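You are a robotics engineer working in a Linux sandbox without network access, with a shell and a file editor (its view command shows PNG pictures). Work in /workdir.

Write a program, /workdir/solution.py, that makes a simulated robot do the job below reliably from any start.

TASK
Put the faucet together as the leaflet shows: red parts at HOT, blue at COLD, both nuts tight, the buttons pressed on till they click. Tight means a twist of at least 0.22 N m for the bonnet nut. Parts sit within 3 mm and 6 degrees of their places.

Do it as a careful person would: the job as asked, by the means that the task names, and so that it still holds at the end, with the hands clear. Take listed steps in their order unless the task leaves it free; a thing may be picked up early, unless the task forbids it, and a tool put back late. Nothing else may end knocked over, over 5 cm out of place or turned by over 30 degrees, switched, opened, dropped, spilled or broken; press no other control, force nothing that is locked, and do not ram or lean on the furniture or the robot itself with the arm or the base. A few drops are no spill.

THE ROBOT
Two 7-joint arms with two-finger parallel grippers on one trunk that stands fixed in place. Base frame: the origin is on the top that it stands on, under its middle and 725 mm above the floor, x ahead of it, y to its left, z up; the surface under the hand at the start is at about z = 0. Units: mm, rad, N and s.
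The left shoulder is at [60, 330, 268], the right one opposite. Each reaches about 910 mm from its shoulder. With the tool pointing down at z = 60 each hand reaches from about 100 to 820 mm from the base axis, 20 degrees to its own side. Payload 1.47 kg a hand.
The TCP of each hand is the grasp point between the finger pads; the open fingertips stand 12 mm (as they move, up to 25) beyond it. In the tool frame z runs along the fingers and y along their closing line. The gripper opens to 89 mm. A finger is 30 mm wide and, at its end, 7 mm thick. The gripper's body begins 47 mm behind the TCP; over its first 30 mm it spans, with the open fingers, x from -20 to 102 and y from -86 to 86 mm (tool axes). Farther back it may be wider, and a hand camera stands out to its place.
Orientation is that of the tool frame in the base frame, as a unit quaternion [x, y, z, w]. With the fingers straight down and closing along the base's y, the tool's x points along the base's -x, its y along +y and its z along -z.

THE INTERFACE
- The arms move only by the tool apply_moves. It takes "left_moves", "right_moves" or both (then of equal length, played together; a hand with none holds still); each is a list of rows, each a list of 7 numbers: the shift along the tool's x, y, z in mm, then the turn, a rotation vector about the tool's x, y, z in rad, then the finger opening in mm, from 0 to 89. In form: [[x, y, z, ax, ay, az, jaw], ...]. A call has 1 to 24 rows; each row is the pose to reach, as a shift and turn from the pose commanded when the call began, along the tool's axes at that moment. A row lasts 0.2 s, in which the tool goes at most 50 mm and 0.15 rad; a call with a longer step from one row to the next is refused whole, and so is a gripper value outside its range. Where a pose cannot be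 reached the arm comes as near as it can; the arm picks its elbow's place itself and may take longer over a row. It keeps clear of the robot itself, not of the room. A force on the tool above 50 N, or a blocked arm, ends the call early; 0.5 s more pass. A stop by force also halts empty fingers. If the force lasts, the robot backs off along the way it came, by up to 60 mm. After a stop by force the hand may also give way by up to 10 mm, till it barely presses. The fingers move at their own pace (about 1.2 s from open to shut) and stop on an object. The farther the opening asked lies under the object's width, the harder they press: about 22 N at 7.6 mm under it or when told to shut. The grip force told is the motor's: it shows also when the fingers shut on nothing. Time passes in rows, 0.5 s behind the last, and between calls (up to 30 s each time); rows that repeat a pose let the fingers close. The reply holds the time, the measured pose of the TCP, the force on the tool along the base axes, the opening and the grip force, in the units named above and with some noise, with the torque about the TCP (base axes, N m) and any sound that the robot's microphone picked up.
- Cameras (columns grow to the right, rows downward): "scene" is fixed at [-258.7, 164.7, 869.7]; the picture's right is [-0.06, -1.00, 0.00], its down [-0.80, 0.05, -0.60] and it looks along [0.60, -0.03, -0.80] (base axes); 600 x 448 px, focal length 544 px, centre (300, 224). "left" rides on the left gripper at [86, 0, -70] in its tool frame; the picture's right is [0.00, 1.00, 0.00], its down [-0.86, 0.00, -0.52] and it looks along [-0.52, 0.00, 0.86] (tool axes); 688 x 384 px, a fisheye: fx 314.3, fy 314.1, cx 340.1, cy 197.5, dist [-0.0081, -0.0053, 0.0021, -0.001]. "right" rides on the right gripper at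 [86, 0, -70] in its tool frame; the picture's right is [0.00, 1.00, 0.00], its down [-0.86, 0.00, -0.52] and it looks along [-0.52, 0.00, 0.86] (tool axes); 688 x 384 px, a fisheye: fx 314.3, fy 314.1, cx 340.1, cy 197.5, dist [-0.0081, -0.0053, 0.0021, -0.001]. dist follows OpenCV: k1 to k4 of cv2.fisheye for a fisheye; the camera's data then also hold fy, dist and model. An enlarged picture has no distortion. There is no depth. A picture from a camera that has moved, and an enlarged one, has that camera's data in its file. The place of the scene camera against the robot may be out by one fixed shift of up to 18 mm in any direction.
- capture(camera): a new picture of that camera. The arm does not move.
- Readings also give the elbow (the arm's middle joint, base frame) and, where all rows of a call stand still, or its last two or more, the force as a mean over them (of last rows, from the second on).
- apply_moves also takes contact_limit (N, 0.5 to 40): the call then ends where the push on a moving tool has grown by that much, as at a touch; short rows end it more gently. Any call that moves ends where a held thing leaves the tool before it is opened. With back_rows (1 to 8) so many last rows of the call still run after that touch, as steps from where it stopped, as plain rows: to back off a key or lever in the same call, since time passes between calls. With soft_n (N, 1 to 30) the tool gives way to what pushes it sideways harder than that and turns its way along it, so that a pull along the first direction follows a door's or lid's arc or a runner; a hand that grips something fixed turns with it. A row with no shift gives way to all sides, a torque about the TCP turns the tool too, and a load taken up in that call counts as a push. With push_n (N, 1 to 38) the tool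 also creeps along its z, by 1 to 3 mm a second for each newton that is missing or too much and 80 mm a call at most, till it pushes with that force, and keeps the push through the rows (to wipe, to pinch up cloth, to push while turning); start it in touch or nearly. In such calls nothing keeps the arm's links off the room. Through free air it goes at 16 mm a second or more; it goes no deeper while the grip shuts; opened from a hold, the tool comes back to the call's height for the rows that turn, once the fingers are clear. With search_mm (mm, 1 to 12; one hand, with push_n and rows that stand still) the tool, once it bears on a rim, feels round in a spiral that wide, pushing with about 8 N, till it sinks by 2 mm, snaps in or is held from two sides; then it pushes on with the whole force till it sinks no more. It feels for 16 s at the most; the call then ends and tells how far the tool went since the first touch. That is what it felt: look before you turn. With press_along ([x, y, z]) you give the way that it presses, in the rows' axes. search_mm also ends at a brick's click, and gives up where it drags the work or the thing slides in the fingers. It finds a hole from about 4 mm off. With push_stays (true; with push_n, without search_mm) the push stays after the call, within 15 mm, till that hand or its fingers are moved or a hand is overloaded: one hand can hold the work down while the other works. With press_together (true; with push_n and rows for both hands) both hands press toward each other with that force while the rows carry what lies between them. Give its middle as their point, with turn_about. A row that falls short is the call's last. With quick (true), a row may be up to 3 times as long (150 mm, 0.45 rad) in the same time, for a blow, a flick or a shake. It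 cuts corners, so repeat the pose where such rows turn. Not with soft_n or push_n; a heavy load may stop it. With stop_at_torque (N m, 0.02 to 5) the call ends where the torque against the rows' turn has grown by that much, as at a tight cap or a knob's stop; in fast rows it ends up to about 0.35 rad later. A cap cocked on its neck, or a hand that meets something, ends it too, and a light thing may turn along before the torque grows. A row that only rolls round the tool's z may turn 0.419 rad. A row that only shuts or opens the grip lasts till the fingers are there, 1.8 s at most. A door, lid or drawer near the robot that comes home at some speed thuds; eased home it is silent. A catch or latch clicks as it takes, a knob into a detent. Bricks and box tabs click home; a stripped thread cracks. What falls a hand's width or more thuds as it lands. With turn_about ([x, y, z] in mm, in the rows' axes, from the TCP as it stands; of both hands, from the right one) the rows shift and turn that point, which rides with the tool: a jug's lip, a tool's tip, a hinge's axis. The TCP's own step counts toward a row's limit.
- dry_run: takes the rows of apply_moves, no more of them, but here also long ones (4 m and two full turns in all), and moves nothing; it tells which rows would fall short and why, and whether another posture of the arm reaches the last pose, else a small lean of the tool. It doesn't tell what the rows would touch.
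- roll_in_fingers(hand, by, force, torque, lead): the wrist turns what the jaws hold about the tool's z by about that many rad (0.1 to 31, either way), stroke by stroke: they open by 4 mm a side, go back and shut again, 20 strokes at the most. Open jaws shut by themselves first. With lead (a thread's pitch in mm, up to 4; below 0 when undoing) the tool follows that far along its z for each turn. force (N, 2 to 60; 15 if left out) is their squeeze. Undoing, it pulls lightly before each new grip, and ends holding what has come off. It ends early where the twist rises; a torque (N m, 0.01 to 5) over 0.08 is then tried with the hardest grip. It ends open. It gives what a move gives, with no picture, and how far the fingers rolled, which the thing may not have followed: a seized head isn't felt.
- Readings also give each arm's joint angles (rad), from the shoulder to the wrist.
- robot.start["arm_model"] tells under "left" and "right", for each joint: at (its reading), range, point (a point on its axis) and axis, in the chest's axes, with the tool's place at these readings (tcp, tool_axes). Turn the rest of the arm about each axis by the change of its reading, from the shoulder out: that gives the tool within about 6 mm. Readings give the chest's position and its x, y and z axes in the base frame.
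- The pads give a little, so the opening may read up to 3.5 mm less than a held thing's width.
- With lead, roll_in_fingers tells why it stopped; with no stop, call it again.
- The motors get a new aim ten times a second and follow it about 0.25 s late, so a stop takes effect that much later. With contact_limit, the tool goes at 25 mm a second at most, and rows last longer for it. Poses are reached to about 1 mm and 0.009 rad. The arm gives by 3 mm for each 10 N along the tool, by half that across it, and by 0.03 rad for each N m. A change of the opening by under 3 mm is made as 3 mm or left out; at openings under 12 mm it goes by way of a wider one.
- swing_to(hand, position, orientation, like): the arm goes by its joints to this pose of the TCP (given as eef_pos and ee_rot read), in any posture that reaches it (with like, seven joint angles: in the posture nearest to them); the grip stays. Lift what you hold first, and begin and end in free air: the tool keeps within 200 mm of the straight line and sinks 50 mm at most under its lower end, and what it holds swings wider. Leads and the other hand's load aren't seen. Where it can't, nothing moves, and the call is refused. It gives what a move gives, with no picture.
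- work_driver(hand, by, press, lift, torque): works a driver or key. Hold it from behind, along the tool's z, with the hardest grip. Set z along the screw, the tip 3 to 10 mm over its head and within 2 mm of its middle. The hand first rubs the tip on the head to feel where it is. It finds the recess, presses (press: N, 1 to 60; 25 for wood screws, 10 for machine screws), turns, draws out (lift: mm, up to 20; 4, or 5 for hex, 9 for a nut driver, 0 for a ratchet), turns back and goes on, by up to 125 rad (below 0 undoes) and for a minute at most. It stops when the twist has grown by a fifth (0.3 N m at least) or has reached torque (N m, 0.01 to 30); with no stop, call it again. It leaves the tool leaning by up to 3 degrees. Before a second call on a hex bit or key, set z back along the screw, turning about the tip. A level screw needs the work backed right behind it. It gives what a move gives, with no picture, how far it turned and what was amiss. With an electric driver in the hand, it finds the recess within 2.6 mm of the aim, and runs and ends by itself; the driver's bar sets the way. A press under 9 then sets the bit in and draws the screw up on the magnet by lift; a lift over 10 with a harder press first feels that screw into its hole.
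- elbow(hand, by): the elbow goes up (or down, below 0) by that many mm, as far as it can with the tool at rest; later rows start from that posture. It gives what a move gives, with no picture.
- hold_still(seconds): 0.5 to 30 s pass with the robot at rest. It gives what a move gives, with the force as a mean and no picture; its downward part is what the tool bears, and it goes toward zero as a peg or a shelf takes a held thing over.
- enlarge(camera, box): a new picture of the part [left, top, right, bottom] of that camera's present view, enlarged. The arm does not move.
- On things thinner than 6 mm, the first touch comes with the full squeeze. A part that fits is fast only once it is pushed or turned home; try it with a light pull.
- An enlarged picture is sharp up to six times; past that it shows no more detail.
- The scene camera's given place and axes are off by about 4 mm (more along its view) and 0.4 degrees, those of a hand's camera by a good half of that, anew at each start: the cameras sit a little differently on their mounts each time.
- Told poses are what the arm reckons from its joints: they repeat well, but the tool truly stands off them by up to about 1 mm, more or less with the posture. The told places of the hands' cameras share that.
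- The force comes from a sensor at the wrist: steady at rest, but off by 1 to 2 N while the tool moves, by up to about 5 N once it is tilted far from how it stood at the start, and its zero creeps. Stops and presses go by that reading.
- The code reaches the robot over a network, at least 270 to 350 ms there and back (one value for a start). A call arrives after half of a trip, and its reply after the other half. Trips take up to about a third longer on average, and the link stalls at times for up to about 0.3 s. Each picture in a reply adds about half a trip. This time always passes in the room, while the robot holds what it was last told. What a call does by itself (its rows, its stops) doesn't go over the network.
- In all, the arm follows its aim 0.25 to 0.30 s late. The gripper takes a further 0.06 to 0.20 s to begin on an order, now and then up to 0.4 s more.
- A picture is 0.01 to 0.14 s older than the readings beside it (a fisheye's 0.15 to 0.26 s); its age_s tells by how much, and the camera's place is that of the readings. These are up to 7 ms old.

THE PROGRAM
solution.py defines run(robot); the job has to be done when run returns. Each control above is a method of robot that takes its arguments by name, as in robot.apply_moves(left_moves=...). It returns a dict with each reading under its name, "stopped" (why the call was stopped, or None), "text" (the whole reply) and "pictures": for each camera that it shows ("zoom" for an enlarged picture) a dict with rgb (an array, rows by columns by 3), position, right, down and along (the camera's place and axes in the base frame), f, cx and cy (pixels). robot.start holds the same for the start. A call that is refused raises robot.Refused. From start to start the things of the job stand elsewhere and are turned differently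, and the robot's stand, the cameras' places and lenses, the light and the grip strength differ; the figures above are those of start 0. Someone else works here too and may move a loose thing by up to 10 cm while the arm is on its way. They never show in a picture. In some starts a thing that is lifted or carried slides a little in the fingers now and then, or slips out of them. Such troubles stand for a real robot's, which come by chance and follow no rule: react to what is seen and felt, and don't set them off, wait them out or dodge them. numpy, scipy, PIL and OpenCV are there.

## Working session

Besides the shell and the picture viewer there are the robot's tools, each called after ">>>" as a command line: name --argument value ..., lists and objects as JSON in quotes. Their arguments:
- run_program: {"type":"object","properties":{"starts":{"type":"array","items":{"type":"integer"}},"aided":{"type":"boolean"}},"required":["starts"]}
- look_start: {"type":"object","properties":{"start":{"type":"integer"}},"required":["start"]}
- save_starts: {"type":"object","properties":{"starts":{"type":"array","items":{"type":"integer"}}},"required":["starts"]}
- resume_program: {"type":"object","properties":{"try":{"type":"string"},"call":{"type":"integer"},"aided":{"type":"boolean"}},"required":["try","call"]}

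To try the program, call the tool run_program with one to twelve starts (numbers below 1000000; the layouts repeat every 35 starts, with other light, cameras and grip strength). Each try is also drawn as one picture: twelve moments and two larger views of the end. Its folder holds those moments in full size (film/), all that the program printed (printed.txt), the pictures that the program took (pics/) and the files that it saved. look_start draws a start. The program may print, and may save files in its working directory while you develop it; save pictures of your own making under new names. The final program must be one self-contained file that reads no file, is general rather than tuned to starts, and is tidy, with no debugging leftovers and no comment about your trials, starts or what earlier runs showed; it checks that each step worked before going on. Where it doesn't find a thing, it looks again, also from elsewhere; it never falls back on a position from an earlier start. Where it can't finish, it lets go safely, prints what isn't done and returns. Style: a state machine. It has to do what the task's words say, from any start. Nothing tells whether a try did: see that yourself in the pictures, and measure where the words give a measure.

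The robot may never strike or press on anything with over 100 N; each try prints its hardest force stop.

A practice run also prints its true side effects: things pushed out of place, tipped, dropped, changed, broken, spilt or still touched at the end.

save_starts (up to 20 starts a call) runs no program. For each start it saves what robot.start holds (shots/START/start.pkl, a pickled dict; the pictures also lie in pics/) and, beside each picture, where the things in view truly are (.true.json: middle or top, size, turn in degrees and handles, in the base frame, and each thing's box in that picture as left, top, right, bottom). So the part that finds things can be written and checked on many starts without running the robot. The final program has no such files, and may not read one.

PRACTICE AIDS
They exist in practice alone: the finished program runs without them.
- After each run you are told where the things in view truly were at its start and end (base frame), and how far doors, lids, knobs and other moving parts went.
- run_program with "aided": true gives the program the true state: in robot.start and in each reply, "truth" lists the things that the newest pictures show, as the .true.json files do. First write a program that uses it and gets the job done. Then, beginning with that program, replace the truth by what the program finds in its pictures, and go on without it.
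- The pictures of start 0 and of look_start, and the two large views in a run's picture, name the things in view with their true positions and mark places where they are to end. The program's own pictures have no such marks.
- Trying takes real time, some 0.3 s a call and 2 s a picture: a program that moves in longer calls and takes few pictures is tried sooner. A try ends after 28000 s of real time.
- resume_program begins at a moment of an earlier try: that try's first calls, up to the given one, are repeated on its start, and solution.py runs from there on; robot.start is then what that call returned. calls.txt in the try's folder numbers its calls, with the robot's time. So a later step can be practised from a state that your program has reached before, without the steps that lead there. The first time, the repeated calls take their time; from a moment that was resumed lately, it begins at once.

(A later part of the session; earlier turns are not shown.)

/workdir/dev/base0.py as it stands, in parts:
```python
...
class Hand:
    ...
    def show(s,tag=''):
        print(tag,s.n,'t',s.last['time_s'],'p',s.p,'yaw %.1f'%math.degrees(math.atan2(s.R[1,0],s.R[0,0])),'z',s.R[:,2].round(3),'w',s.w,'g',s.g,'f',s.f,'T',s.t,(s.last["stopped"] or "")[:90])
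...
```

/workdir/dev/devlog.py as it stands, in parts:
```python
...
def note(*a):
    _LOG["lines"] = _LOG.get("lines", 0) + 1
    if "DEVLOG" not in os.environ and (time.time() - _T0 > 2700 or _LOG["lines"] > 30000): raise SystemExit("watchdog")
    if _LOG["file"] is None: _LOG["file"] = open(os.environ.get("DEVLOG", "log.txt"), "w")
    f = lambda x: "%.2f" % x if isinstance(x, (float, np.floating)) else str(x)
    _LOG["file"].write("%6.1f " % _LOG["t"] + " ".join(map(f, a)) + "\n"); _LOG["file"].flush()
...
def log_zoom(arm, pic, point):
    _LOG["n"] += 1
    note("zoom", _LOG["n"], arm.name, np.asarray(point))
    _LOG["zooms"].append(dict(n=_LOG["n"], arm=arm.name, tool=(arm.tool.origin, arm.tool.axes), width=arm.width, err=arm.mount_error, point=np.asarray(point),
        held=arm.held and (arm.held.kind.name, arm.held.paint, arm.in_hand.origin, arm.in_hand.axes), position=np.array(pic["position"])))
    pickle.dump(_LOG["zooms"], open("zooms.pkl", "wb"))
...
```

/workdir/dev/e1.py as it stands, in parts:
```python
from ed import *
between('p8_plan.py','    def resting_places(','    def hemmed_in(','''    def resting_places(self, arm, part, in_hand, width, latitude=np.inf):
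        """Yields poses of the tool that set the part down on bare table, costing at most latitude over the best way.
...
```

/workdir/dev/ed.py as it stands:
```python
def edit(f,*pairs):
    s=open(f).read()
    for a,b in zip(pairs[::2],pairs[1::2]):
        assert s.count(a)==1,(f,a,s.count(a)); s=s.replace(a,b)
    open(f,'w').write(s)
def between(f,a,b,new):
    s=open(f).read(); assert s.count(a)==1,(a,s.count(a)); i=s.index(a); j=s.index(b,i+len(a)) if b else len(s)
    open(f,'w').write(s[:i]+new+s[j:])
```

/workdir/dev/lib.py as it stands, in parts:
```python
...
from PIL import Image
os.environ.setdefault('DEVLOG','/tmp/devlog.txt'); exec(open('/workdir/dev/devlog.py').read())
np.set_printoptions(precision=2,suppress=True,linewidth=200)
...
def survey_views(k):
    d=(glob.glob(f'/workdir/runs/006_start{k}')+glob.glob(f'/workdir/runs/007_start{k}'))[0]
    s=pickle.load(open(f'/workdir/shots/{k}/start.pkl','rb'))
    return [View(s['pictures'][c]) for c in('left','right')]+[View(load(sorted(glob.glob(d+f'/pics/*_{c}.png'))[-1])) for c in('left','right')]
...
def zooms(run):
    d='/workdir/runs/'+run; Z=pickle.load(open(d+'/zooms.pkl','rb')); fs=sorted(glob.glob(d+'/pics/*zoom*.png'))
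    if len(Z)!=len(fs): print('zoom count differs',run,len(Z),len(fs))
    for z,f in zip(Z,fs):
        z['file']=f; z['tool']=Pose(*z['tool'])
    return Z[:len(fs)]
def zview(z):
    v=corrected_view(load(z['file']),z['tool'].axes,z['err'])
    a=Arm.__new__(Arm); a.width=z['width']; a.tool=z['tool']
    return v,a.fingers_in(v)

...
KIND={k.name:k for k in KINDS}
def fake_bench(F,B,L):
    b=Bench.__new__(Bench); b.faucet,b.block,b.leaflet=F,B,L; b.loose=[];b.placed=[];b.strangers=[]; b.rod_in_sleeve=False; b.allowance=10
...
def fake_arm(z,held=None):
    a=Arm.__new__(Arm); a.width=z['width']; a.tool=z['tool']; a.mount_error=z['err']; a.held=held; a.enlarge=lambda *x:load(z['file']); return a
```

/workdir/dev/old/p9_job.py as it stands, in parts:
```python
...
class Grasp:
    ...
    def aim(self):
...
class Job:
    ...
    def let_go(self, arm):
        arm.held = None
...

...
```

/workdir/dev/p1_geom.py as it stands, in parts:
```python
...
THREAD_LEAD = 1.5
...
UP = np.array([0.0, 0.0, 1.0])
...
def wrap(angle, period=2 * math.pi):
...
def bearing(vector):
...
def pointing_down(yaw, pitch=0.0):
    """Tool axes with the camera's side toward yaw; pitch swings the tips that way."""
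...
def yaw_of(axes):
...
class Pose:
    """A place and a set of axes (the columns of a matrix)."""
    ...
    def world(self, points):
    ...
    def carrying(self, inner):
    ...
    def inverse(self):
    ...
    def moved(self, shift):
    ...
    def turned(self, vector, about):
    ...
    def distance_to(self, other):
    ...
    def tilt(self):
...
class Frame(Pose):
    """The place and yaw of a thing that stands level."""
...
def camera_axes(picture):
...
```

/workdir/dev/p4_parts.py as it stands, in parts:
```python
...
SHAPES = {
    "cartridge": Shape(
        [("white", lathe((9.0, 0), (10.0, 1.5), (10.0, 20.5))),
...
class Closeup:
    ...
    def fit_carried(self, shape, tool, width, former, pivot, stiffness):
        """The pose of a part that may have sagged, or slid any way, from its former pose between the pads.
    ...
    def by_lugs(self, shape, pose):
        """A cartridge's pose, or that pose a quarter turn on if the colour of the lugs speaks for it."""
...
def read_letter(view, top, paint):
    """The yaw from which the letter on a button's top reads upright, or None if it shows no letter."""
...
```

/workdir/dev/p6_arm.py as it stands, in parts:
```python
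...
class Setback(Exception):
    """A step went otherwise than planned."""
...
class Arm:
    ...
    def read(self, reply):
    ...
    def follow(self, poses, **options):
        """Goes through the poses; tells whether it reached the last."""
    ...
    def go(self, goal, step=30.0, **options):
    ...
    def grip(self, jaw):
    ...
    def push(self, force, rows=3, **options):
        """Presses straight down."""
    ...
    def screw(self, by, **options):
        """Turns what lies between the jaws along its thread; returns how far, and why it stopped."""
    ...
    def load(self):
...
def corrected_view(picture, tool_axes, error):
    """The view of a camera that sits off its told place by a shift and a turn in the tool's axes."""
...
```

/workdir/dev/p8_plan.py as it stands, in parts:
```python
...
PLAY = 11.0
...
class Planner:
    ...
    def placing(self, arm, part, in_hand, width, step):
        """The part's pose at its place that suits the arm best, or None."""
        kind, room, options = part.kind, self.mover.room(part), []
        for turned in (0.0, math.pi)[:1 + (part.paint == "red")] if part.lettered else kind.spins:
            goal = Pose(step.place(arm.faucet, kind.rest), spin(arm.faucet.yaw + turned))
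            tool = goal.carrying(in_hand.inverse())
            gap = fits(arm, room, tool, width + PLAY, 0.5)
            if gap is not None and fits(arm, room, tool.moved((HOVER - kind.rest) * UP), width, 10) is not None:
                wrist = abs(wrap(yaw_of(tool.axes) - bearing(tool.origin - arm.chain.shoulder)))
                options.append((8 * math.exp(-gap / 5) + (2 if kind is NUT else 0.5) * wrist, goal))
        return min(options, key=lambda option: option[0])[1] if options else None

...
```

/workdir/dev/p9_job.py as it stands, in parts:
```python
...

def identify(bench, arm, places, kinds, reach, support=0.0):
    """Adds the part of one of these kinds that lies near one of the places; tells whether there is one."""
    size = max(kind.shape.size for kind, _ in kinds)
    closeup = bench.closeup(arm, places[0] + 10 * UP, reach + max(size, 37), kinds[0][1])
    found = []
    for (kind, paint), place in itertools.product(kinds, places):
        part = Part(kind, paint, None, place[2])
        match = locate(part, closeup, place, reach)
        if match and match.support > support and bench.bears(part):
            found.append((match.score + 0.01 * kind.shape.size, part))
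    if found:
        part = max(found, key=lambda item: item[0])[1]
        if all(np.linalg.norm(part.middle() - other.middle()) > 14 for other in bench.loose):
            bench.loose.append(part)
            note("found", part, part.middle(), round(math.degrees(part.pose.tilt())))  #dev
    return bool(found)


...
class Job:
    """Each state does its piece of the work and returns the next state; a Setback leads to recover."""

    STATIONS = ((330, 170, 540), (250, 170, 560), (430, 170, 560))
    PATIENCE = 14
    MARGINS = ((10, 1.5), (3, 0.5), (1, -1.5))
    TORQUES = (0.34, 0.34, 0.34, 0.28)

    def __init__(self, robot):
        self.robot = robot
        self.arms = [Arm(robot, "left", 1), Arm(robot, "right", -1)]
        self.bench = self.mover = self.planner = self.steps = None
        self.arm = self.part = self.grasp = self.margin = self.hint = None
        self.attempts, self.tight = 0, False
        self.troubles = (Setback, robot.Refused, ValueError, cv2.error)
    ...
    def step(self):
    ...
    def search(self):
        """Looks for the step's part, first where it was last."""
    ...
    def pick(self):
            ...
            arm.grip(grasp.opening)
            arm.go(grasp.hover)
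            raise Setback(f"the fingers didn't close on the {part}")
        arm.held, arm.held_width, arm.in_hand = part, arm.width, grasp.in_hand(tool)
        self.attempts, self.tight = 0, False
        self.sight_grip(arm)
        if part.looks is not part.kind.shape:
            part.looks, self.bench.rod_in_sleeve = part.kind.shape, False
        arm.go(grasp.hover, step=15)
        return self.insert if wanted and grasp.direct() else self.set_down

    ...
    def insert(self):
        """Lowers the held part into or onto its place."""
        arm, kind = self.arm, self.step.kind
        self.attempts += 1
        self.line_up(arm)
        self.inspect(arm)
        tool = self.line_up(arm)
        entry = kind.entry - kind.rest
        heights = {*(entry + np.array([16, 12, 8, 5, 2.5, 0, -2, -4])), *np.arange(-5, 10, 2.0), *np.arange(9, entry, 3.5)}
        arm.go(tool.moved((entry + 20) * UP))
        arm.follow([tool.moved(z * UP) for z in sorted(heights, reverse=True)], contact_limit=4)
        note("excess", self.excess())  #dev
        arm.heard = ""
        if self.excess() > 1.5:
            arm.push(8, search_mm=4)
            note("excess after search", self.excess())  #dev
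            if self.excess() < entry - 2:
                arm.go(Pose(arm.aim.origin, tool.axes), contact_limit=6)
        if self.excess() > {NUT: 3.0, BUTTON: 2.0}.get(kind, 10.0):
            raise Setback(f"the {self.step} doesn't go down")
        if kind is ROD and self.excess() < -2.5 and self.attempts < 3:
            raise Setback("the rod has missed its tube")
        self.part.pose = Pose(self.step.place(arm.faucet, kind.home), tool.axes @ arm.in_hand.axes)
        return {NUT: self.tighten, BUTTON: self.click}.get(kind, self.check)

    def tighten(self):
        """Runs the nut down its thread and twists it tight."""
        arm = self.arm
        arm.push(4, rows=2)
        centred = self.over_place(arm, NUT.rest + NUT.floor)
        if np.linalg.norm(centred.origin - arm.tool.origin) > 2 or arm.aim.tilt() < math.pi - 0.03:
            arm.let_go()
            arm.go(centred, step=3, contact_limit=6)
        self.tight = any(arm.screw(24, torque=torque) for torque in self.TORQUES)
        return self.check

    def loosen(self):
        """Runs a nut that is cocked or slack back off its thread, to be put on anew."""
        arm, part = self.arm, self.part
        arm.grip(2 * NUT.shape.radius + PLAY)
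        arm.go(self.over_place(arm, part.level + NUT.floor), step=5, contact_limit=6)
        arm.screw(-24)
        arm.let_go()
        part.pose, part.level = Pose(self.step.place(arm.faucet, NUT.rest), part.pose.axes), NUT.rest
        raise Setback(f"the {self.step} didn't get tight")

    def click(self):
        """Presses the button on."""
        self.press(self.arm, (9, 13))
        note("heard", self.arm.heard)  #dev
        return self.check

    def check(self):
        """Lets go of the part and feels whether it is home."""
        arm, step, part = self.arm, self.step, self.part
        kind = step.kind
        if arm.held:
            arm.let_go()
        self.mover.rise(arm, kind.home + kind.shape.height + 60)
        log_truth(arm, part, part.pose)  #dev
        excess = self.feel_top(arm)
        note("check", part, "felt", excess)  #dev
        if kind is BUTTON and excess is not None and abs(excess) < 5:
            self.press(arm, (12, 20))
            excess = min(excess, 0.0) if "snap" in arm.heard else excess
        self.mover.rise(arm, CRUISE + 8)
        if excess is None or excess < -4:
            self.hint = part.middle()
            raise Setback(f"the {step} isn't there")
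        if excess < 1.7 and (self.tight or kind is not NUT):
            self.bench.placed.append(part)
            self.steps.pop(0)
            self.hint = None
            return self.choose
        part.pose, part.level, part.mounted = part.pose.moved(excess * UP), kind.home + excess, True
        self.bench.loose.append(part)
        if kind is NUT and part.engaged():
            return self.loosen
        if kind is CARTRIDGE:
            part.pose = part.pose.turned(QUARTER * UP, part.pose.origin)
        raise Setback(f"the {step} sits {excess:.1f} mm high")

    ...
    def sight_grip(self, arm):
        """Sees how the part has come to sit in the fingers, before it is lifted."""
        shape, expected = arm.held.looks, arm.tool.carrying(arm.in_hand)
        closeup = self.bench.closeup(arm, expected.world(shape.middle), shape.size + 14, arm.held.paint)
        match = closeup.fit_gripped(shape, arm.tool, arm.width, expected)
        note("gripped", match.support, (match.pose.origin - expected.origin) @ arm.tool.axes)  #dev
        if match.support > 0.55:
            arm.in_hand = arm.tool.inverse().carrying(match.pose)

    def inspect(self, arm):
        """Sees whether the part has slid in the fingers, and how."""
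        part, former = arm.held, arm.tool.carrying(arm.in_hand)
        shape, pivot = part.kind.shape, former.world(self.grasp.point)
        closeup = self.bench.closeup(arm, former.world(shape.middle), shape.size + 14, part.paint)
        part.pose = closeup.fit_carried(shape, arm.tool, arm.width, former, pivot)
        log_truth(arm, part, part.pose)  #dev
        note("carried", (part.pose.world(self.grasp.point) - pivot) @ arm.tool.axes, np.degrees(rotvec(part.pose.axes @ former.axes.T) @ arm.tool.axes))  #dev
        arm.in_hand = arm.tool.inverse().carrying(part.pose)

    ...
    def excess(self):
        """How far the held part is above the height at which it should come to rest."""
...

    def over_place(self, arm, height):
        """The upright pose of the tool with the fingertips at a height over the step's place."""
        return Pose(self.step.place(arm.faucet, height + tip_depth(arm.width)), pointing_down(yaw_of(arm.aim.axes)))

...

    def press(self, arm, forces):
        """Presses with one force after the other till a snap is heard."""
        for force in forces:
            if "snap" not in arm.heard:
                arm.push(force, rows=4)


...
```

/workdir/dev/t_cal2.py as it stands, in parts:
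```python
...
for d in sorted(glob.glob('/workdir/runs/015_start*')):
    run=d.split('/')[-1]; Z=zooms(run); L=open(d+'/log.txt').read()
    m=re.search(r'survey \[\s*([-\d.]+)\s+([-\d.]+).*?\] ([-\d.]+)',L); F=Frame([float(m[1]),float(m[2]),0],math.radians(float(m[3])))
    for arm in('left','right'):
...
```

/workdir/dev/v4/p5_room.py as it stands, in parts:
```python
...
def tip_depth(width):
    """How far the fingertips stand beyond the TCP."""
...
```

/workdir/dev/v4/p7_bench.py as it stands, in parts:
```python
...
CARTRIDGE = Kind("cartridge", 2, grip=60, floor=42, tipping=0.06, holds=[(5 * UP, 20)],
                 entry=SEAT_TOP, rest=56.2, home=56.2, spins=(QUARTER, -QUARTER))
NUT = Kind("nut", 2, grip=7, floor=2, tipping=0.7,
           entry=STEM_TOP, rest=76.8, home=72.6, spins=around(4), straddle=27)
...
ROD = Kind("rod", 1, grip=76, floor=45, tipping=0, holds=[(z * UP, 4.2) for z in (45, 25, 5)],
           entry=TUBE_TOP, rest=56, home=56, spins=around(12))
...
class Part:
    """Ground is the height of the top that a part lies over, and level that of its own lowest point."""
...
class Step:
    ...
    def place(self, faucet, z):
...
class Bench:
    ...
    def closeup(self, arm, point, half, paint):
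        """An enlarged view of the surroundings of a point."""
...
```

```bash
cd /workdir/dev; python3 - <<'E'
from ed import *
edit('p9_job.py','''        arm.go(grasp.hover, step=15)
        return self.insert if''','''        if part.mounted and not arm.go(arm.aim.moved(15 * UP), step=5, contact_limit=12):
            return self.check
        arm.go(grasp.hover, step=15)
        return self.insert if''')
edit('p9_job.py','''        if kind is ROD and self.excess() < -2.5 and self.attempts < 3:
            raise''','''        if kind is ROD and not self.captive(arm):
            raise''')
between('p9_job.py','''    def tighten(self):''','''    def click(self):''','''    def tighten(self):
        """Runs the nut down its thread and twists it tight; a twist that comes too soon is tried again."""
        arm, level = self.arm, NUT.rest
        arm.push(4, rows=2)
        for torque in self.TORQUES:
            self.surround_nut(arm, max(level, NUT.home))
            rolled, reason = arm.screw(24, torque=torque)
            level -= rolled * THREAD_LEAD / (2 * math.pi)
            if "twist" in reason and (level < NUT.home - 0.15 or rolled < 0.6):
                self.tight = True
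                break
        return self.check

    def loosen(self):
        """Runs a nut that is cocked or slack back off its thread, to be put on anew."""
        arm, part = self.arm, self.part
        arm.grip(2 * NUT.shape.radius + PLAY)
        self.surround_nut(arm, part.level)
        for _ in range(3):
            if "come off" in arm.screw(-24)[1]:
                break
        arm.let_go()
        part.pose, part.level = Pose(self.step.place(arm.faucet, NUT.rest), part.pose.axes), NUT.rest
        raise Setback(f"the {self.step} didn't get tight")

''')
edit('p9_job.py','if excess < 1.7 and','if excess < 2.2 and')
edit('p9_job.py','TORQUES = (0.34, 0.34, 0.34, 0.28)','TORQUES = (0.34, 0.34, 0.34, 0.34, 0.28)')
edit('p9_job.py','''        if match.support > 0.55:
            arm.in_hand = arm.tool.inverse().carrying(match.pose)
''','''        if match.support > 0.55:
            arm.in_hand = arm.tool.inverse().carrying(spun(arm.held, closeup, match.pose))
''')
edit('p9_job.py','''        part.pose = closeup.fit_carried(shape, arm.tool, arm.width, former, pivot)
''','''        stiffness = 0.15 if self.attempts % 2 == 0 else 0.8
        part.pose = spun(part, closeup, closeup.fit_carried(shape, arm.tool, arm.width, former, pivot, stiffness))
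''')
edit('p9_job.py','''def identify(bench''','''def spun(part, closeup, pose):
    """The pose of a held part, turned about its axis as its lugs or its letter show."""
    shape = part.kind.shape
    if part.kind is CARTRIDGE:
        return closeup.by_lugs(shape, pose)
    yaw = read_letter(closeup.view, pose.world(shape.height * UP), part.paint) if part.lettered else None
    if yaw is None:
        return pose
    return pose.turned(wrap(yaw - bearing(pose.axes[:, 0])) * pose.axes[:, 2], pose.origin)


def identify(bench''')
between('p9_job.py','''    def over_place(self''','''    def press(self''','''    def captive(self, arm):
        """Whether the held part is held from both sides."""
        middle, blocked = arm.aim, []
        for side in (1, -1):
            blocked.append(not arm.go(middle.moved(side * 4.5 * middle.axes[:, 1]), step=0.75, contact_limit=2.5))
            note("wiggle", (arm.tool.origin - middle.origin) @ middle.axes)  #dev
            arm.go(middle)
        return all(blocked)

    def over_place(self, arm, height, width):
        """The upright pose of the tool with the fingertips at a height over the step's place."""
        return Pose(self.step.place(arm.faucet, height + tip_depth(width)), pointing_down(yaw_of(arm.aim.axes)))

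    def surround_nut(self, arm, level):
        """Sets the fingers squarely round a nut whose foot is at that level, unless they are there."""
        centred = self.over_place(arm, level + NUT.floor, 2 * NUT.shape.radius)
        for _ in range(3):
            if centred.distance_to(arm.tool) < 2 and arm.tool.tilt() > math.pi - 0.03:
                break
            if arm.held:
                arm.let_go()
            arm.go(centred, step=4, contact_limit=6)

    def feel_top(self, arm):
        """How far the top of the step's part is above its due height, or None if the fingertips meet nothing."""
        kind = self.step.kind
        arm.grip(kind.straddle)
        tool = self.over_place(arm, kind.home + kind.shape.height, arm.width)
        arm.go(tool.moved(60 * UP))
        met = not arm.follow([tool.moved(z * UP) for z in (*range(55, 9, -5), *range(8, -6, -2))], contact_limit=3)
        return arm.tool.origin[2] - tool.origin[2] if met else None

''')
edit('p8_plan.py','''                options.append((8 * math.exp(-gap / 5) + (2 if kind is NUT else 0.5) * wrist, goal))
''','''                backdrop = (kind is ROD) * abs(wrap(yaw_of(tool.axes) - arm.faucet.yaw))
                options.append((8 * math.exp(-gap / 5) + (2 if kind is NUT else 0.5) * wrist + backdrop, goal))
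''')
edit('p8_plan.py','''        """The part's pose at its place that suits the arm best, or None."""''','''        """The part's pose at its place that suits the arm best, or None.

        The rod shows best from the spout's side, where the faucet isn't behind it."""''')
edit('devlog.py','''err=arm.mount_error,''','''err=arm.mount_error, mount=(arm.mount.origin, arm.mount.axes),''')
edit('lib.py','''def zview(z):
    v=corrected_view(load(z['file']),''','''def zpic(z):
    p=load(z['file'])
    if 'mount' in z: p['position']=z['tool'].origin+camera_axes(p)@(z['mount'][0]@z['mount'][1])
    return p
def zview(z):
    v=corrected_view(zpic(z),''')
edit('lib.py',"lambda *x:load(z['file'])","lambda *x:zpic(z)")
E
cat > t_carry.py <<'E'
from lib import *
import re,ast
pat=sys.argv[1]; part_i,parts=(int(sys.argv[2]),int(sys.argv[3])) if len(sys.argv)>3 else (0,1)
only=os.environ.get('KIND')
for d in sorted(glob.glob('/workdir/runs/'+pat))[part_i::parts]:
    run=d.split('/')[-1]; Z={z['n']:z for z in zooms(run)}; L=open(d+'/log.txt').read().split('\n')
    m=re.search(r'survey \[\s*([-\d.]+)\s+([-\d.]+).*?\] ([-\d.]+)','\n'.join(L)); F=Frame([float(m[1]),float(m[2]),0],math.radians(float(m[3])))
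    b=fake_bench(F,Frame([2000,0,0],0),Frame([3000,0,0],0))
    n=None
    for i,l in enumerate(L):
        w=l.split()
        if len(w)>2 and w[1]=='zoom': n=int(w[2])
        if len(w)>1 and w[1]=='TRUTH' and ' carried ' in L[i+1]:
            z=Z[n]; name,paint,o,a=z['held']; kind=KIND[name]
            if only and name not in only: continue
            former=z['tool'].carrying(Pose(o,a)); p=Part(kind,paint,former); p.lettered=name=='button' and former.tilt()<.2
            T=ast.literal_eval(l[l.index('[(') :]) if '[(' in l else []
            T=[t for t in T if name in t[0] and abs(t[1][2]-former.world(kind.shape.middle)[2])<15]
            if not T: continue
            arm=fake_arm(z,p); c=b.closeup(arm,None,0,paint)
            out=[]
            for st in(.8,.15):
                pose=spun(p,c,c.fit_carried(kind.shape,z['tool'],z['width'],former,former.world(kind.grip*UP),st))
                e=(pose.world(kind.shape.middle)-T[0][1])@z['tool'].axes
                per={'cartridge':180,'handle':90,'button':180 if paint=='red' else 360}.get(name)
                dy=per and wrap(math.degrees(bearing(pose.axes[:,0]))+90*(name=='button')-T[0][2],per)
                out.append('%s tilt %4.1f dyaw %5.1f'%(e.round(1),math.degrees(pose.tilt())-T[0][3],dy or 0))
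            print(run[4:],n,name[:4],'real',((T[0][1]-former.world(kind.shape.middle))@z['tool'].axes).round(1),T[0][3],'|',' | '.join(out),flush=True)
E
(OMP_NUM_THREADS=1 DEVLOG=/tmp/l0.txt timeout 550 python3 t_carry.py '015_*' 0 2 > /tmp/c0.txt 2>&1 & OMP_NUM_THREADS=1 DEVLOG=/tmp/l1.txt timeout 550 python3 t_carry.py '015_*' 1 2 > /tmp/c1.txt 2>&1; wait); cat /tmp/c0.txt /tmp/c1.txt | sort -k3,3 -s | cut -c1-150; grep -h lugs /tmp/l0.txt /tmp/l1.txt | awk '{printf "%s ",$3}'
```

```text
start10 53 butt real [ 0.8 -0.4  0.4] 0 | [-1.1  0.3 -0.4] tilt  0.2 dyaw   1.0 | [-1.1  0.3 -0.4] tilt  0.2 dyaw   1.0
start10 56 butt real [-0.1 -0.4  0.9] 0 | [-0.4  0.4 -0.9] tilt  0.2 dyaw  -2.0 | [-0.4  0.4 -0.9] tilt  0.2 dyaw  -2.0
start13 59 butt real [-0.7  0.9 -0. ] 0 | [ 0.1 -0.4  0. ] tilt  0.2 dyaw  -0.0 | [ 0.1 -0.4  0. ] tilt  0.2 dyaw  -0.0
start13 62 butt real [0.7 0.9 0.3] 0 | [-0.5 -0.2 -0.3] tilt  0.2 dyaw   1.0 | [-0.5 -0.2 -0.3] tilt  0.2 dyaw   1.0
start15 52 butt real [-0.5 -0.8 -1. ] 0 | [-0.6  0.8  1. ] tilt  0.1 dyaw   0.0 | [-0.6  0.8  1. ] tilt  0.1 dyaw   0.0
start15 55 butt real [-1.2  0.8 -0.1] 0 | [-0.6  0.3  0.1] tilt  0.2 dyaw  -1.0 | [-0.6  0.3  0.1] tilt  0.2 dyaw  -1.0
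start18 43 butt real [ 0.8 -0.2 -0. ] 0 | [-1.   0.2  0. ] tilt  0.2 dyaw  -1.0 | [-1.   0.2  0. ] tilt  0.2 dyaw  -1.0
start18 46 butt real [-0.7 -0.   0.1] 0 | [ 1.2  0.1 -0.1] tilt  0.2 dyaw  -1.0 | [ 1.2  0.1 -0.1] tilt  0.2 dyaw  -1.0
start3 55 butt real [1.6 0.6 0.2] 0 | [-0.6 -0.3 -0.2] tilt  0.2 dyaw  -1.0 | [-0.6 -0.3 -0.2] tilt  0.2 dyaw  -1.0
start3 58 butt real [ 1.  -0.2 -0.1] 0 | [-0.7  0.2  0.1] tilt  0.0 dyaw   1.0 | [-0.7  0.2  0.1] tilt  0.0 dyaw   1.0
start6 49 butt real [ 0.7 -1.3 -0.3] 0 | [-0.9  0.9  0.3] tilt  0.4 dyaw  -0.0 | [-0.9  0.9  0.3] tilt  0.4 dyaw  -0.0
start6 52 butt real [ 0.8 -0.2 -0.5] 0 | [-0.8  0.   0.5] tilt  0.0 dyaw  -1.0 | [-0.8  0.   0.5] tilt  0.0 dyaw  -1.0
start12 46 butt real [-0.4  0.2 -0.2] 0 | [ 0.8 -0.   0.2] tilt  0.0 dyaw   1.0 | [ 0.8 -0.   0.2] tilt  0.0 dyaw   1.0
start12 53 butt real [-0.1 -1.5 -0.1] 180 | [-0.1  1.2  0.1] tilt -0.1 dyaw -51.1 | [-0.1  1.2  0.1] tilt -0.1 dyaw -51.1
start12 56 butt real [-0.1 -0.4  0.1] 180 | [ 0.   0.3 -0.1] tilt -0.1 dyaw -51.2 | [ 0.   0.3 -0.1] tilt -0.1 dyaw -51.2
start12 59 butt real [-0.5 -1.   0.5] 180 | [ 0.5  1.1 -0.5] tilt -0.1 dyaw -52.2 | [ 0.5  1.1 -0.5] tilt -0.1 dyaw -52.2
start12 62 butt real [ 0.1 -1.3 -1.5] 180 | [-0.6  1.2  1.5] tilt -0.1 dyaw -52.2 | [-0.6  1.2  1.5] tilt -0.1 dyaw -52.2
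start12 65 butt real [-1.2 -1.2  0.4] 180 | [ 1.   1.2 -0.4] tilt -0.1 dyaw -55.2 | [ 1.   1.2 -0.4] tilt -0.1 dyaw -55.2
start12 68 butt real [-1.  -0.6  0.9] 90 | [ 0.8  0.6 -0.9] tilt  8.7 dyaw   1.1 | [ 0.8  0.6 -0.9] tilt  8.7 dyaw   1.1
start12 71 butt real [-1.  -1.  -0.7] 0 | [-0.7  1.2  0.7] tilt  0.2 dyaw   0.0 | [-0.7  1.2  0.7] tilt  0.2 dyaw   0.0
start14 43 butt real [-0.4  0.3 -0.7] 0 | [ 0.4 -0.1  0.7] tilt  0.1 dyaw  -1.0 | [ 0.4 -0.1  0.7] tilt  0.1 dyaw  -1.0
start14 46 butt real [1.5 0.  0.7] 0 | [-1.7  0.2 -0.7] tilt  0.2 dyaw  -1.0 | [-1.7  0.2 -0.7] tilt  0.2 dyaw  -1.0
start16 24 butt real [ 0.3 -0.3  0.3] 0 | [-0.1  0.5 -0.3] tilt  0.6 dyaw   0.0 | [-0.1  0.5 -0.3] tilt  0.6 dyaw   0.0
start16 50 butt real [ 0.1 -0.7  0. ] 0 | [ 0.1  0.6 -0. ] tilt  0.2 dyaw  -1.0 | [ 0.1  0.6 -0. ] tilt  0.2 dyaw  -1.0
start16 53 butt real [-0.5 -0.7  0.5] 0 | [ 1.1  1.2 -0.5] tilt  0.1 dyaw  -1.0 | [ 1.1  1.2 -0.5] tilt  0.1 dyaw  -1.0
start19 51 butt real [ 1.6  0.6 -0.6] 0 | [-0.6 -0.6  0.6] tilt  0.1 dyaw  -0.0 | [-0.6 -0.6  0.6] tilt  0.1 dyaw  -0.0
start19 54 butt real [0.3 1.1 0.2] 0 | [-0.5 -0.9 -0.2] tilt  0.1 dyaw   0.0 | [-0.5 -0.9 -0.2] tilt  0.1 dyaw   0.0
start5 59 butt real [-0.4  0.3 -0.6] 0 | [-0.2  0.   0.6] tilt  0.2 dyaw   0.0 | [-0.2  0.   0.6] tilt  0.2 dyaw   0.0
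start5 62 butt real [-0.2 -0.  -0.2] 0 | [-0.4 -0.1  0.2] tilt  0.2 dyaw  -1.0 | [-0.4 -0.1  0.2] tilt  0.2 dyaw  -1.0
start8 51 butt real [1.1 0.9 0. ] 0 | [ 0.5  0.1 -0. ] tilt  0.1 dyaw   0.0 | [ 0.5  0.1 -0. ] tilt  0.1 dyaw   0.0
start8 58 butt real [ 0.9  1.1 -0.7] 0 | [-0.3  0.1  0.7] tilt  0.2 dyaw   0.0 | [-0.3  0.1  0.7] tilt  0.2 dyaw   0.0
start10 29 cart real [ 1.7  0.8 -0.4] 0 | [-1.4 -1.4  0.4] tilt  0.1 dyaw   0.1 | [-1.4 -1.4  0.4] tilt  0.1 dyaw   0.1
start10 32 cart real [ 1.   0.1 -0.6] 0 | [-0.4 -0.8  0.6] tilt  0.1 dyaw   0.1 | [-0.4 -0.8  0.6] tilt  0.1 dyaw   0.1
start13 28 cart real [-1.4  1.2 -0.1] 0 | [1.8 0.3 0.1] tilt  0.2 dyaw   0.0 | [1.8 0.3 0.1] tilt  0.2 dyaw   0.0
start13 31 cart real [-0.1  2.3  3.5] 0 | [ 0.1 -1.7  0.3] tilt  0.3 dyaw  -0.0 | [ 0.1 -1.7  0.3] tilt  0.3 dyaw  -0.0
start15 30 cart real [-0.1  0.1  0.8] 0 | [-0.6  0.9 -0.8] tilt  0.2 dyaw   0.3 | [-0.6  0.9 -0.8] tilt  0.2 dyaw   0.3
start15 33 cart real [ 0.9  0.  -0.4] 0 | [-0.9  0.3  1.2] tilt  0.3 dyaw   0.4 | [-0.9  0.3  1.2] tilt  0.3 dyaw   0.4
start18 25 cart real [1.9 1.4 0.6] 0 | [-1.7 -2.   1.2] tilt  0.8 dyaw   0.1 | [-1.7 -2.   1.2] tilt  0.8 dyaw   0.1
start18 28 cart real [ 2.1  1.8 -0.5] 0 | [-0.9 -0.2  0.5] tilt  0.1 dyaw   0.2 | [-0.9 -0.2  0.5] tilt  0.1 dyaw   0.2
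start3 30 cart real [ 0.  -0.9  0.7] 0 | [ 0.2 -0.4 -0.7] tilt  0.1 dyaw   0.1 | [ 0.2 -0.4 -0.7] tilt  0.1 dyaw   0.1
start3 34 cart real [ 1.3  0.3 -0.3] 0 | [-1.3 -0.4  0.3] tilt  0.3 dyaw   0.0 | [-1.3 -0.4  0.3] tilt  0.3 dyaw   0.0
start6 29 cart real [-0.9 -0.4  0.1] 0 | [ 1.   0.2 -0.1] tilt  0.1 dyaw   0.3 | [ 1.   0.2 -0.1] tilt  0.1 dyaw   0.3
start6 32 cart real [ 0.9 -0.4  0.3] 0 | [-0.6  0.1  2.1] tilt  0.6 dyaw   0.2 | [-0.6  0.1  2.1] tilt  0.6 dyaw   0.2
start6 34 cart real [-1.1 -1.   0.2] 0 | [ 1.8  0.4 -0.2] tilt  0.1 dyaw   0.4 | [ 1.8  0.4 -0.2] tilt  0.1 dyaw   0.4
start12 25 cart real [-0.4 -0.2 -0.8] 0 | [0.3 0.3 0.8] tilt  0.3 dyaw  -0.5 | [0.3 0.3 0.8] tilt  0.3 dyaw  -0.5
start12 28 cart real [0.8 1.2 3.3] 0 | [-0.8 -0.3  1.4] tilt  0.3 dyaw   0.3 | [-0.8 -0.3  1.4] tilt  0.3 dyaw   0.3
start14 22 cart real [ 1.8  0.8 -0.2] 0 | [-1.7  0.   0.2] tilt  0.1 dyaw   0.0 | [-1.7  0.   0.2] tilt  0.1 dyaw   0.0
start14 25 cart real [0.5 0.9 3.8] 1 | [-0.9 -1.1  0.5] tilt -0.1 dyaw   0.0 | [-0.9 -1.1  0.5] tilt -0.1 dyaw   0.0
start16 27 cart real [0.1 0.4 0.6] 0 | [-0.5  0.6 -0.6] tilt  0.3 dyaw  -0.3 | [-0.5  0.6 -0.6] tilt  0.3 dyaw  -0.3
start16 30 cart real [ 0.  -0.7  0.8] 0 | [ 0.2  1.2 -0.8] tilt  0.1 dyaw  -0.2 | [ 0.2  1.2 -0.8] tilt  0.1 dyaw  -0.2
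start16 32 cart real [ 0.2 -0.1 -0.7] 0 | [-0.5  0.8  0.7] tilt  0.1 dyaw  -0.1 | [-0.5  0.8  0.7] tilt  0.1 dyaw  -0.1
start19 27 cart real [-0.5  0.1 -0.2] 0 | [-0.2 -1.   0.2] tilt  0.2 dyaw  -0.2 | [-0.2 -1.   0.2] tilt  0.2 dyaw  -0.2
start19 30 cart real [-0.2  0.3 -0. ] 0 | [-0.9  0.3  0. ] tilt  0.2 dyaw   0.2 | [-0.9  0.3  0. ] tilt  0.2 dyaw   0.2
start5 33 cart real [-0.1 -0.3  0.7] 0 | [0.1 0.2 0.1] tilt  0.2 dyaw  -0.1 | [0.1 0.2 0.1] tilt  0.2 dyaw  -0.1
start5 36 cart real [-0.6 -0.4 -1. ] 0 | [ 0.4 -0.4  1. ] tilt  0.2 dyaw  -0.1 | [ 0.4 -0.4  1. ] tilt  0.2 dyaw  -0.1
start8 30 cart real [ 0.2 -1.1 -0.1] 0 | [-0.2  0.9  0.5] tilt  0.1 dyaw  -0.1 | [-0.2  0.9  0.5] tilt  0.1 dyaw  -0.1
start8 33 cart real [1.1 1.  0.8] 0 | [-1.1  0.2  0.1] tilt  0.3 dyaw   0.7 | [-1.1  0.2  0.1] tilt  0.3 dyaw   0.7
start10 47 hand real [ 0.8 -1.   1. ] 0 | [ 0.1  0.2 -1. ] tilt  0.2 dyaw  -0.3 | [ 0.1  0.2 -1. ] tilt  0.2 dyaw  -0.3
start10 50 hand real [-0.8 -0.5  1. ] 0 | [ 0.7  0.7 -1. ] tilt  0.2 dyaw   0.2 | [ 0.7  0.7 -1. ] tilt  0.2 dyaw   0.2
start13 48 hand real [-0.1  0.3 -0.1] 0 | [0.2 0.  0.1] tilt  0.2 dyaw   0.1 | [0.2 0.  0.1] tilt  0.2 dyaw   0.1
start13 53 hand real [0.1 1.1 0.6] 0 | [ 0.2 -0.8 -0.6] tilt  0.1 dyaw   0.2 | [ 0.2 -0.8 -0.6] tilt  0.1 dyaw   0.2
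start13 56 hand real [-0.4  0.7  0.4] 0 | [ 0.4 -0.9 -0.4] tilt  0.1 dyaw   0.2 | [ 0.4 -0.9 -0.4] tilt  0.1 dyaw   0.2
start15 43 hand real [-0.9 -0.   0.3] 0 | [ 0.6 -0.2 -0.3] tilt  0.1 dyaw  -0.3 | [ 0.6 -0.2 -0.3] tilt  0.1 dyaw  -0.3
start15 49 hand real [ 0.1  0.2 -0.8] 0 | [-0.8 -0.4  0.8] tilt  0.1 dyaw   0.1 | [-0.8 -0.4  0.8] tilt  0.1 dyaw   0.1
start18 37 hand real [-1.7 -0.7  0.2] 0 | [ 0.5 -1.4 -0.2] tilt  0.1 dyaw   0.0 | [ 0.5 -1.4 -0.2] tilt  0.1 dyaw   0.0
start18 40 hand real [ 0.2 -0.7  0.4] 0 | [ 0.4  0.6 -0.4] tilt  0.3 dyaw  -0.0 | [ 0.4  0.6 -0.4] tilt  0.3 dyaw  -0.0
start3 46 hand real [1.  1.1 0.2] 1 | [-0.4 -0.9 -0.2] tilt -0.8 dyaw   0.1 | [-0.4 -0.9 -0.2] tilt -0.8 dyaw   0.1
start3 49 hand real [0.8 1.1 0.9] 0 | [-0.6 -1.4 -0.9] tilt  0.1 dyaw  -0.4 | [-0.6 -1.4 -0.9] tilt  0.1 dyaw  -0.4
start3 52 hand real [ 0.9 -0.3  0.3] 0 | [-0.6  0.1 -0.3] tilt  0.1 dyaw   0.2 | [-0.6  0.1 -0.3] tilt  0.1 dyaw   0.2
start6 43 hand real [-0.5 -0.8 -0.3] 0 | [0.3 0.5 0.3] tilt  0.3 dyaw  -0.1 | [0.3 0.5 0.3] tilt  0.3 dyaw  -0.1
start6 46 hand real [-0.3 -0.6  1.1] 0 | [ 0.3  1.  -0.3] tilt  0.2 dyaw   0.1 | [ 0.3  1.  -0.3] tilt  0.2 dyaw   0.1
start12 37 hand real [-2.4 -0.4  0.4] 0 | [ 2.3  0.2 -0.4] tilt  0.1 dyaw  -0.1 | [ 2.3  0.2 -0.4] tilt  0.1 dyaw  -0.1
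start12 40 hand real [-1.4  0.1  0.5] 0 | [ 1.3  0.2 -0.5] tilt  0.3 dyaw   0.3 | [ 1.3  0.2 -0.5] tilt  0.3 dyaw   0.3
start12 43 hand real [-2.  -0.9  4.7] 0 | [ 2.   0.1 -0.9] tilt  0.2 dyaw  -0.6 | [ 2.   0.1 -0.9] tilt  0.2 dyaw  -0.6
start14 34 hand real [0.1 0.1 5.6] 0 | [-0.1  0.  -0.2] tilt  0.2 dyaw  -0.1 | [-0.1  0.  -0.2] tilt  0.2 dyaw  -0.1
start14 37 hand real [0.5 1.4 0.1] 0 | [ 0.1 -1.2 -0.1] tilt  0.3 dyaw   0.2 | [ 0.1 -1.2 -0.1] tilt  0.3 dyaw   0.2
start14 40 hand real [ 1.4 -0.5 -0.1] 0 | [-0.8  0.4  0.1] tilt  0.3 dyaw   0.4 | [-0.8  0.4  0.1] tilt  0.3 dyaw   0.4
start16 41 hand real [-0.2 -0.8  0.6] 0 | [ 0.9  0.9 -0.6] tilt  0.2 dyaw  -0.2 | [ 0.9  0.9 -0.6] tilt  0.2 dyaw  -0.2
start16 44 hand real [ 0.6 -1.3  0.4] 0 | [-0.3  1.1 -0.4] tilt  0.2 dyaw  -0.5 | [-0.3  1.1 -0.4] tilt  0.2 dyaw  -0.5
start16 47 hand real [-0.9 -1.2 -0.2] 0 | [0.6 1.  0.2] tilt  0.2 dyaw  -0.1 | [0.6 1.  0.2] tilt  0.2 dyaw  -0.1
start19 42 hand real [-0.2  0.2  0.7] 0 | [ 1.9  0.  -0.7] tilt  0.2 dyaw  -0.3 | [ 1.9  0.  -0.7] tilt  0.2 dyaw  -0.3
start19 45 hand real [ 0.9 -0.1  1.1] 0 | [-0.7  0.  -1.1] tilt  0.1 dyaw   0.3 | [-0.7  0.  -1.1] tilt  0.1 dyaw   0.3
start19 48 hand real [-0.1 -1.3 -0.2] 0 | [-0.8  0.7  0.2] tilt  0.1 dyaw   0.6 | [-0.8  0.7  0.2] tilt  0.1 dyaw   0.6
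start5 45 hand real [-0.2 -0.2  0.9] 0 | [ 1.   0.3 -0.9] tilt  0.0 dyaw   0.1 | [ 1.   0.3 -0.9] tilt  0.0 dyaw   0.1
start5 48 hand real [-0.3 -0.5  0.2] 0 | [ 0.8  0.5 -0.2] tilt  0.1 dyaw  -0.1 | [ 0.8  0.5 -0.2] tilt  0.1 dyaw  -0.1
start5 56 hand real [-1.2 -0.2 -0.3] 0 | [ 0.9 -0.2  0.3] tilt  0.2 dyaw   0.4 | [ 0.9 -0.2  0.3] tilt  0.2 dyaw   0.4
start8 45 hand real [ 0.2 -1.3  0.1] 0 | [-0.2 -0.2  0.9] tilt  0.2 dyaw  -0.2 | [-0.2 -0.2  0.9] tilt  0.2 dyaw  -0.2
start8 48 hand real [-0.7  1.   0.1] 0 | [ 1.4  0.2 -0.1] tilt  0.2 dyaw  -0.4 | [ 1.4  0.2 -0.1] tilt  0.2 dyaw  -0.4
start10 36 nut real [ 0.6 -0.4 -0.1] 0 | [-0.8  0.8  0.1] tilt  0.3 dyaw   0.0 | [-0.8  0.8  0.1] tilt  0.3 dyaw   0.0
start10 44 nut real [ 0.2  0.2 -0.2] 0 | [-0.2  0.1  0.2] tilt  0.2 dyaw   0.0 | [-0.2  0.1  0.2] tilt  0.2 dyaw   0.0
start13 34 nut real [-0.8  1.   0.3] 0 | [ 1.9 -0.1 -0.3] tilt  0.1 dyaw   0.0 | [ 1.9 -0.1 -0.3] tilt  0.1 dyaw   0.0
start13 43 nut real [ 0.7  0.2 -0.4] 0 | [-0.9 -0.5  0.4] tilt  0.2 dyaw   0.0 | [-0.9 -0.5  0.4] tilt  0.2 dyaw   0.0
start15 36 nut real [-0.2  0.3  0. ] 0 | [-1.3  0.2 -0. ] tilt  0.1 dyaw   0.0 | [-1.3  0.2 -0. ] tilt  0.1 dyaw   0.0
start15 39 nut real [ 0.9 -1.2 -0.4] 0 | [ 0.2 -0.2  0.4] tilt  0.1 dyaw   0.0 | [ 0.2 -0.2  0.4] tilt  0.1 dyaw   0.0
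start18 31 nut real [ 0.3 -1.   0.6] 0 | [ 0.3 -0.8 -0.6] tilt  0.0 dyaw   0.0 | [ 0.3 -0.8 -0.6] tilt  0.0 dyaw   0.0
start18 34 nut real [ 0.8 -0.5  0.3] 0 | [ 1.1 -0.2 -0.3] tilt  0.2 dyaw   0.0 | [ 1.1 -0.2 -0.3] tilt  0.2 dyaw   0.0
start3 37 nut real [0.3 0.6 0.9] 0 | [-0.5 -0.6 -0.9] tilt  0.2 dyaw   0.0 | [-0.5 -0.6 -0.9] tilt  0.2 dyaw   0.0
start3 40 nut real [ 1.2  0.4 -0.6] 0 | [-1.7 -0.3  0.6] tilt  0.3 dyaw   0.0 | [-1.7 -0.3  0.6] tilt  0.3 dyaw   0.0
start3 43 nut real [2.6 0.3 7.4] 1 | [-2.6 -0.7  1.9] tilt  0.8 dyaw   0.0 | [-2.6 -0.7  1.9] tilt  0.8 dyaw   0.0
start6 37 nut real [ 1.2 -0.2 -0.1] 0 | [-0.9  0.1  0.1] tilt  0.2 dyaw   0.0 | [-0.9  0.1  0.1] tilt  0.2 dyaw   0.0
start6 40 nut real [-0.7 -0.6  0.4] 0 | [ 0.4  1.  -0.4] tilt  0.2 dyaw   0.0 | [ 0.4  1.  -0.4] tilt  0.2 dyaw   0.0
start12 31 nut real [-0.7 -0.3  0.5] 0 | [ 0.6  0.  -0.5] tilt  0.2 dyaw   0.0 | [ 0.6  0.  -0.5] tilt  0.2 dyaw   0.0
start12 34 nut real [ 0.2 -1.5 -0.9] 0 | [-0.6 -0.   0.9] tilt  0.1 dyaw   0.0 | [-0.6 -0.   0.9] tilt  0.1 dyaw   0.0
start14 28 nut real [ 1.1 -0.1  0.3] 0 | [-1.8  0.3 -0.3] tilt  0.2 dyaw   0.0 | [-1.8  0.3 -0.3] tilt  0.2 dyaw   0.0
start14 31 nut real [ 1.3 -0.3  0.2] 0 | [-1.5 -0.1 -0.2] tilt  0.2 dyaw   0.0 | [-1.5 -0.1 -0.2] tilt  0.2 dyaw   0.0
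start16 35 nut real [ 0.1 -0.4  0.2] 0 | [ 0.   0.7 -0.2] tilt  0.0 dyaw   0.0 | [ 0.   0.7 -0.2] tilt  0.0 dyaw   0.0
start16 38 nut real [ 0.9 -0.2  0. ] 0 | [ 0.4 -0.  -0. ] tilt  0.3 dyaw   0.0 | [ 0.4 -0.  -0. ] tilt  0.3 dyaw   0.0
start19 33 nut real [-1.3  0.3 -0.2] 0 | [0.8 0.1 0.2] tilt  0.3 dyaw   0.0 | [0.8 0.1 0.2] tilt  0.3 dyaw   0.0
start19 36 nut real [ 0.3  0.8 -0. ] 0 | [-0.8 -0.5  0. ] tilt  0.1 dyaw   0.0 | [-0.8 -0.5  0. ] tilt  0.1 dyaw   0.0
start19 39 nut real [-0.7 -0.4 -0.4] 0 | [-1.1  0.5  0.4] tilt  0.2 dyaw   0.0 | [-1.1  0.5  0.4] tilt  0.2 dyaw   0.0
start5 39 nut real [ 0.6  0.3 -0.4] 0 | [-0.5 -0.2  0.4] tilt  0.1 dyaw   0.0 | [-0.5 -0.2  0.4] tilt  0.1 dyaw   0.0
start5 42 nut real [-0.5 -0.6 -0.5] 0 | [-0.3  0.5  0.5] tilt  0.4 dyaw   0.0 | [-0.3  0.5  0.5] tilt  0.4 dyaw   0.0
start8 36 nut real [-0.1  1.1 -0.7] 0 | [0.4 0.2 0.7] tilt  0.2 dyaw   0.0 | [0.4 0.2 0.7] tilt  0.2 dyaw   0.0
start8 39 nut real [ 2.5 -0.8  1.5] 20 | [-2.3  0.9  0.1] tilt -0.3 dyaw   0.0 | [-2.3  0.9  0.1] tilt -0.3 dyaw   0.0
start8 42 nut real [-0.1  0.2 -0.3] 0 | [-0.3  0.5  0.3] tilt  0.2 dyaw   0.0 | [-0.3  0.5  0.3] tilt  0.2 dyaw   0.0
start10 59 rod real [-0.5 -0.4 -0.4] 0 | [-1.4  0.2  0.4] tilt  0.2 dyaw   0.0 | [ 5.7  0.8 -2. ] tilt  8.1 dyaw   0.0
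start13 65 rod real [-2.3  1.3 -0.6] 0 | [ 1.  -1.3  0.6] tilt  0.1 dyaw   0.0 | [ 1.  -1.3  0.6] tilt  0.1 dyaw   0.0
start15 58 rod real [-0.7  1.4 -0. ] 1 | [-0.7 -0.3  0. ] tilt -0.8 dyaw   0.0 | [-0.7 -0.3  0. ] tilt -0.8 dyaw   0.0
start18 49 rod real [1.2 0.8 0.1] 0 | [-0.4 -1.4 -0.1] tilt  0.3 dyaw   0.0 | [-0.4 -1.4 -0.1] tilt  0.3 dyaw   0.0
start3 61 rod real [-0.9 -0.1 -0.1] 0 | [-0.3 -0.4  0.1] tilt  0.1 dyaw   0.0 | [-0.3 -0.4  0.1] tilt  0.1 dyaw   0.0
start6 55 rod real [-0.4 -0.7 -0.2] 0 | [-0.4  0.9  0.2] tilt  0.1 dyaw   0.0 | [-0.4  0.9  0.2] tilt  0.1 dyaw   0.0
start12 74 rod real [-1.5 -0.1  0.2] 0 | [ 1.   0.8 -0.2] tilt  0.1 dyaw   0.0 | [ 1.   0.8 -0.2] tilt  0.1 dyaw   0.0
start14 49 rod real [-0.2 -0.2  0.1] 0 | [-0.7 -0.9 -0.1] tilt  0.2 dyaw   0.0 | [-0.7 -0.9 -0.1] tilt  0.2 dyaw   0.0
start16 56 rod real [ 0.  -0.2 -1.2] 0 | [-1.1 -0.3  1.2] tilt  0.2 dyaw   0.0 | [-1.1 -0.3  1.2] tilt  0.2 dyaw   0.0
start19 57 rod real [-2.   0.6 -0.2] 0 | [ 1.5 -0.1  0.2] tilt  0.2 dyaw   0.0 | [ 1.5 -0.1  0.2] tilt  0.2 dyaw   0.0
start5 65 rod real [-1.3 -0.1  0.6] 0 | [ 1.1 -0.3 -0.6] tilt  0.1 dyaw   0.0 | [ 1.1 -0.3 -0.6] tilt  0.1 dyaw   0.0
start8 61 rod real [-2.6  0.4 -0.3] 0 | [ 1.7 -0.5 -1.4] tilt  1.4 dyaw   0.0 | [ 1.7 -0.5 -1.4] tilt  1.4 dyaw   0.0
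-14.58 -14.58 -11.68 -11.68 -16.88 -16.88 -4.34 -4.34 -11.92 -11.92 -15.15 -15.15 -12.83 -12.83 -6.13 -6.13 -10.47 -10.47 -3.73 -3.73 -7.76 -7.76 17.60 17.60 -9.21 -9.21 -9.95 -9.95 -8.73 -8.73 -10.74 -10.74 -3.70 -3.70 -9.36 -9.36 5.37 5.37 -12.67 -12.67 -2.78 -2.78 -15.59 -15.59 -13.89 -13.89 -10.41 -10.41 -9.34 -9.34 -12.49 -12.49 
```

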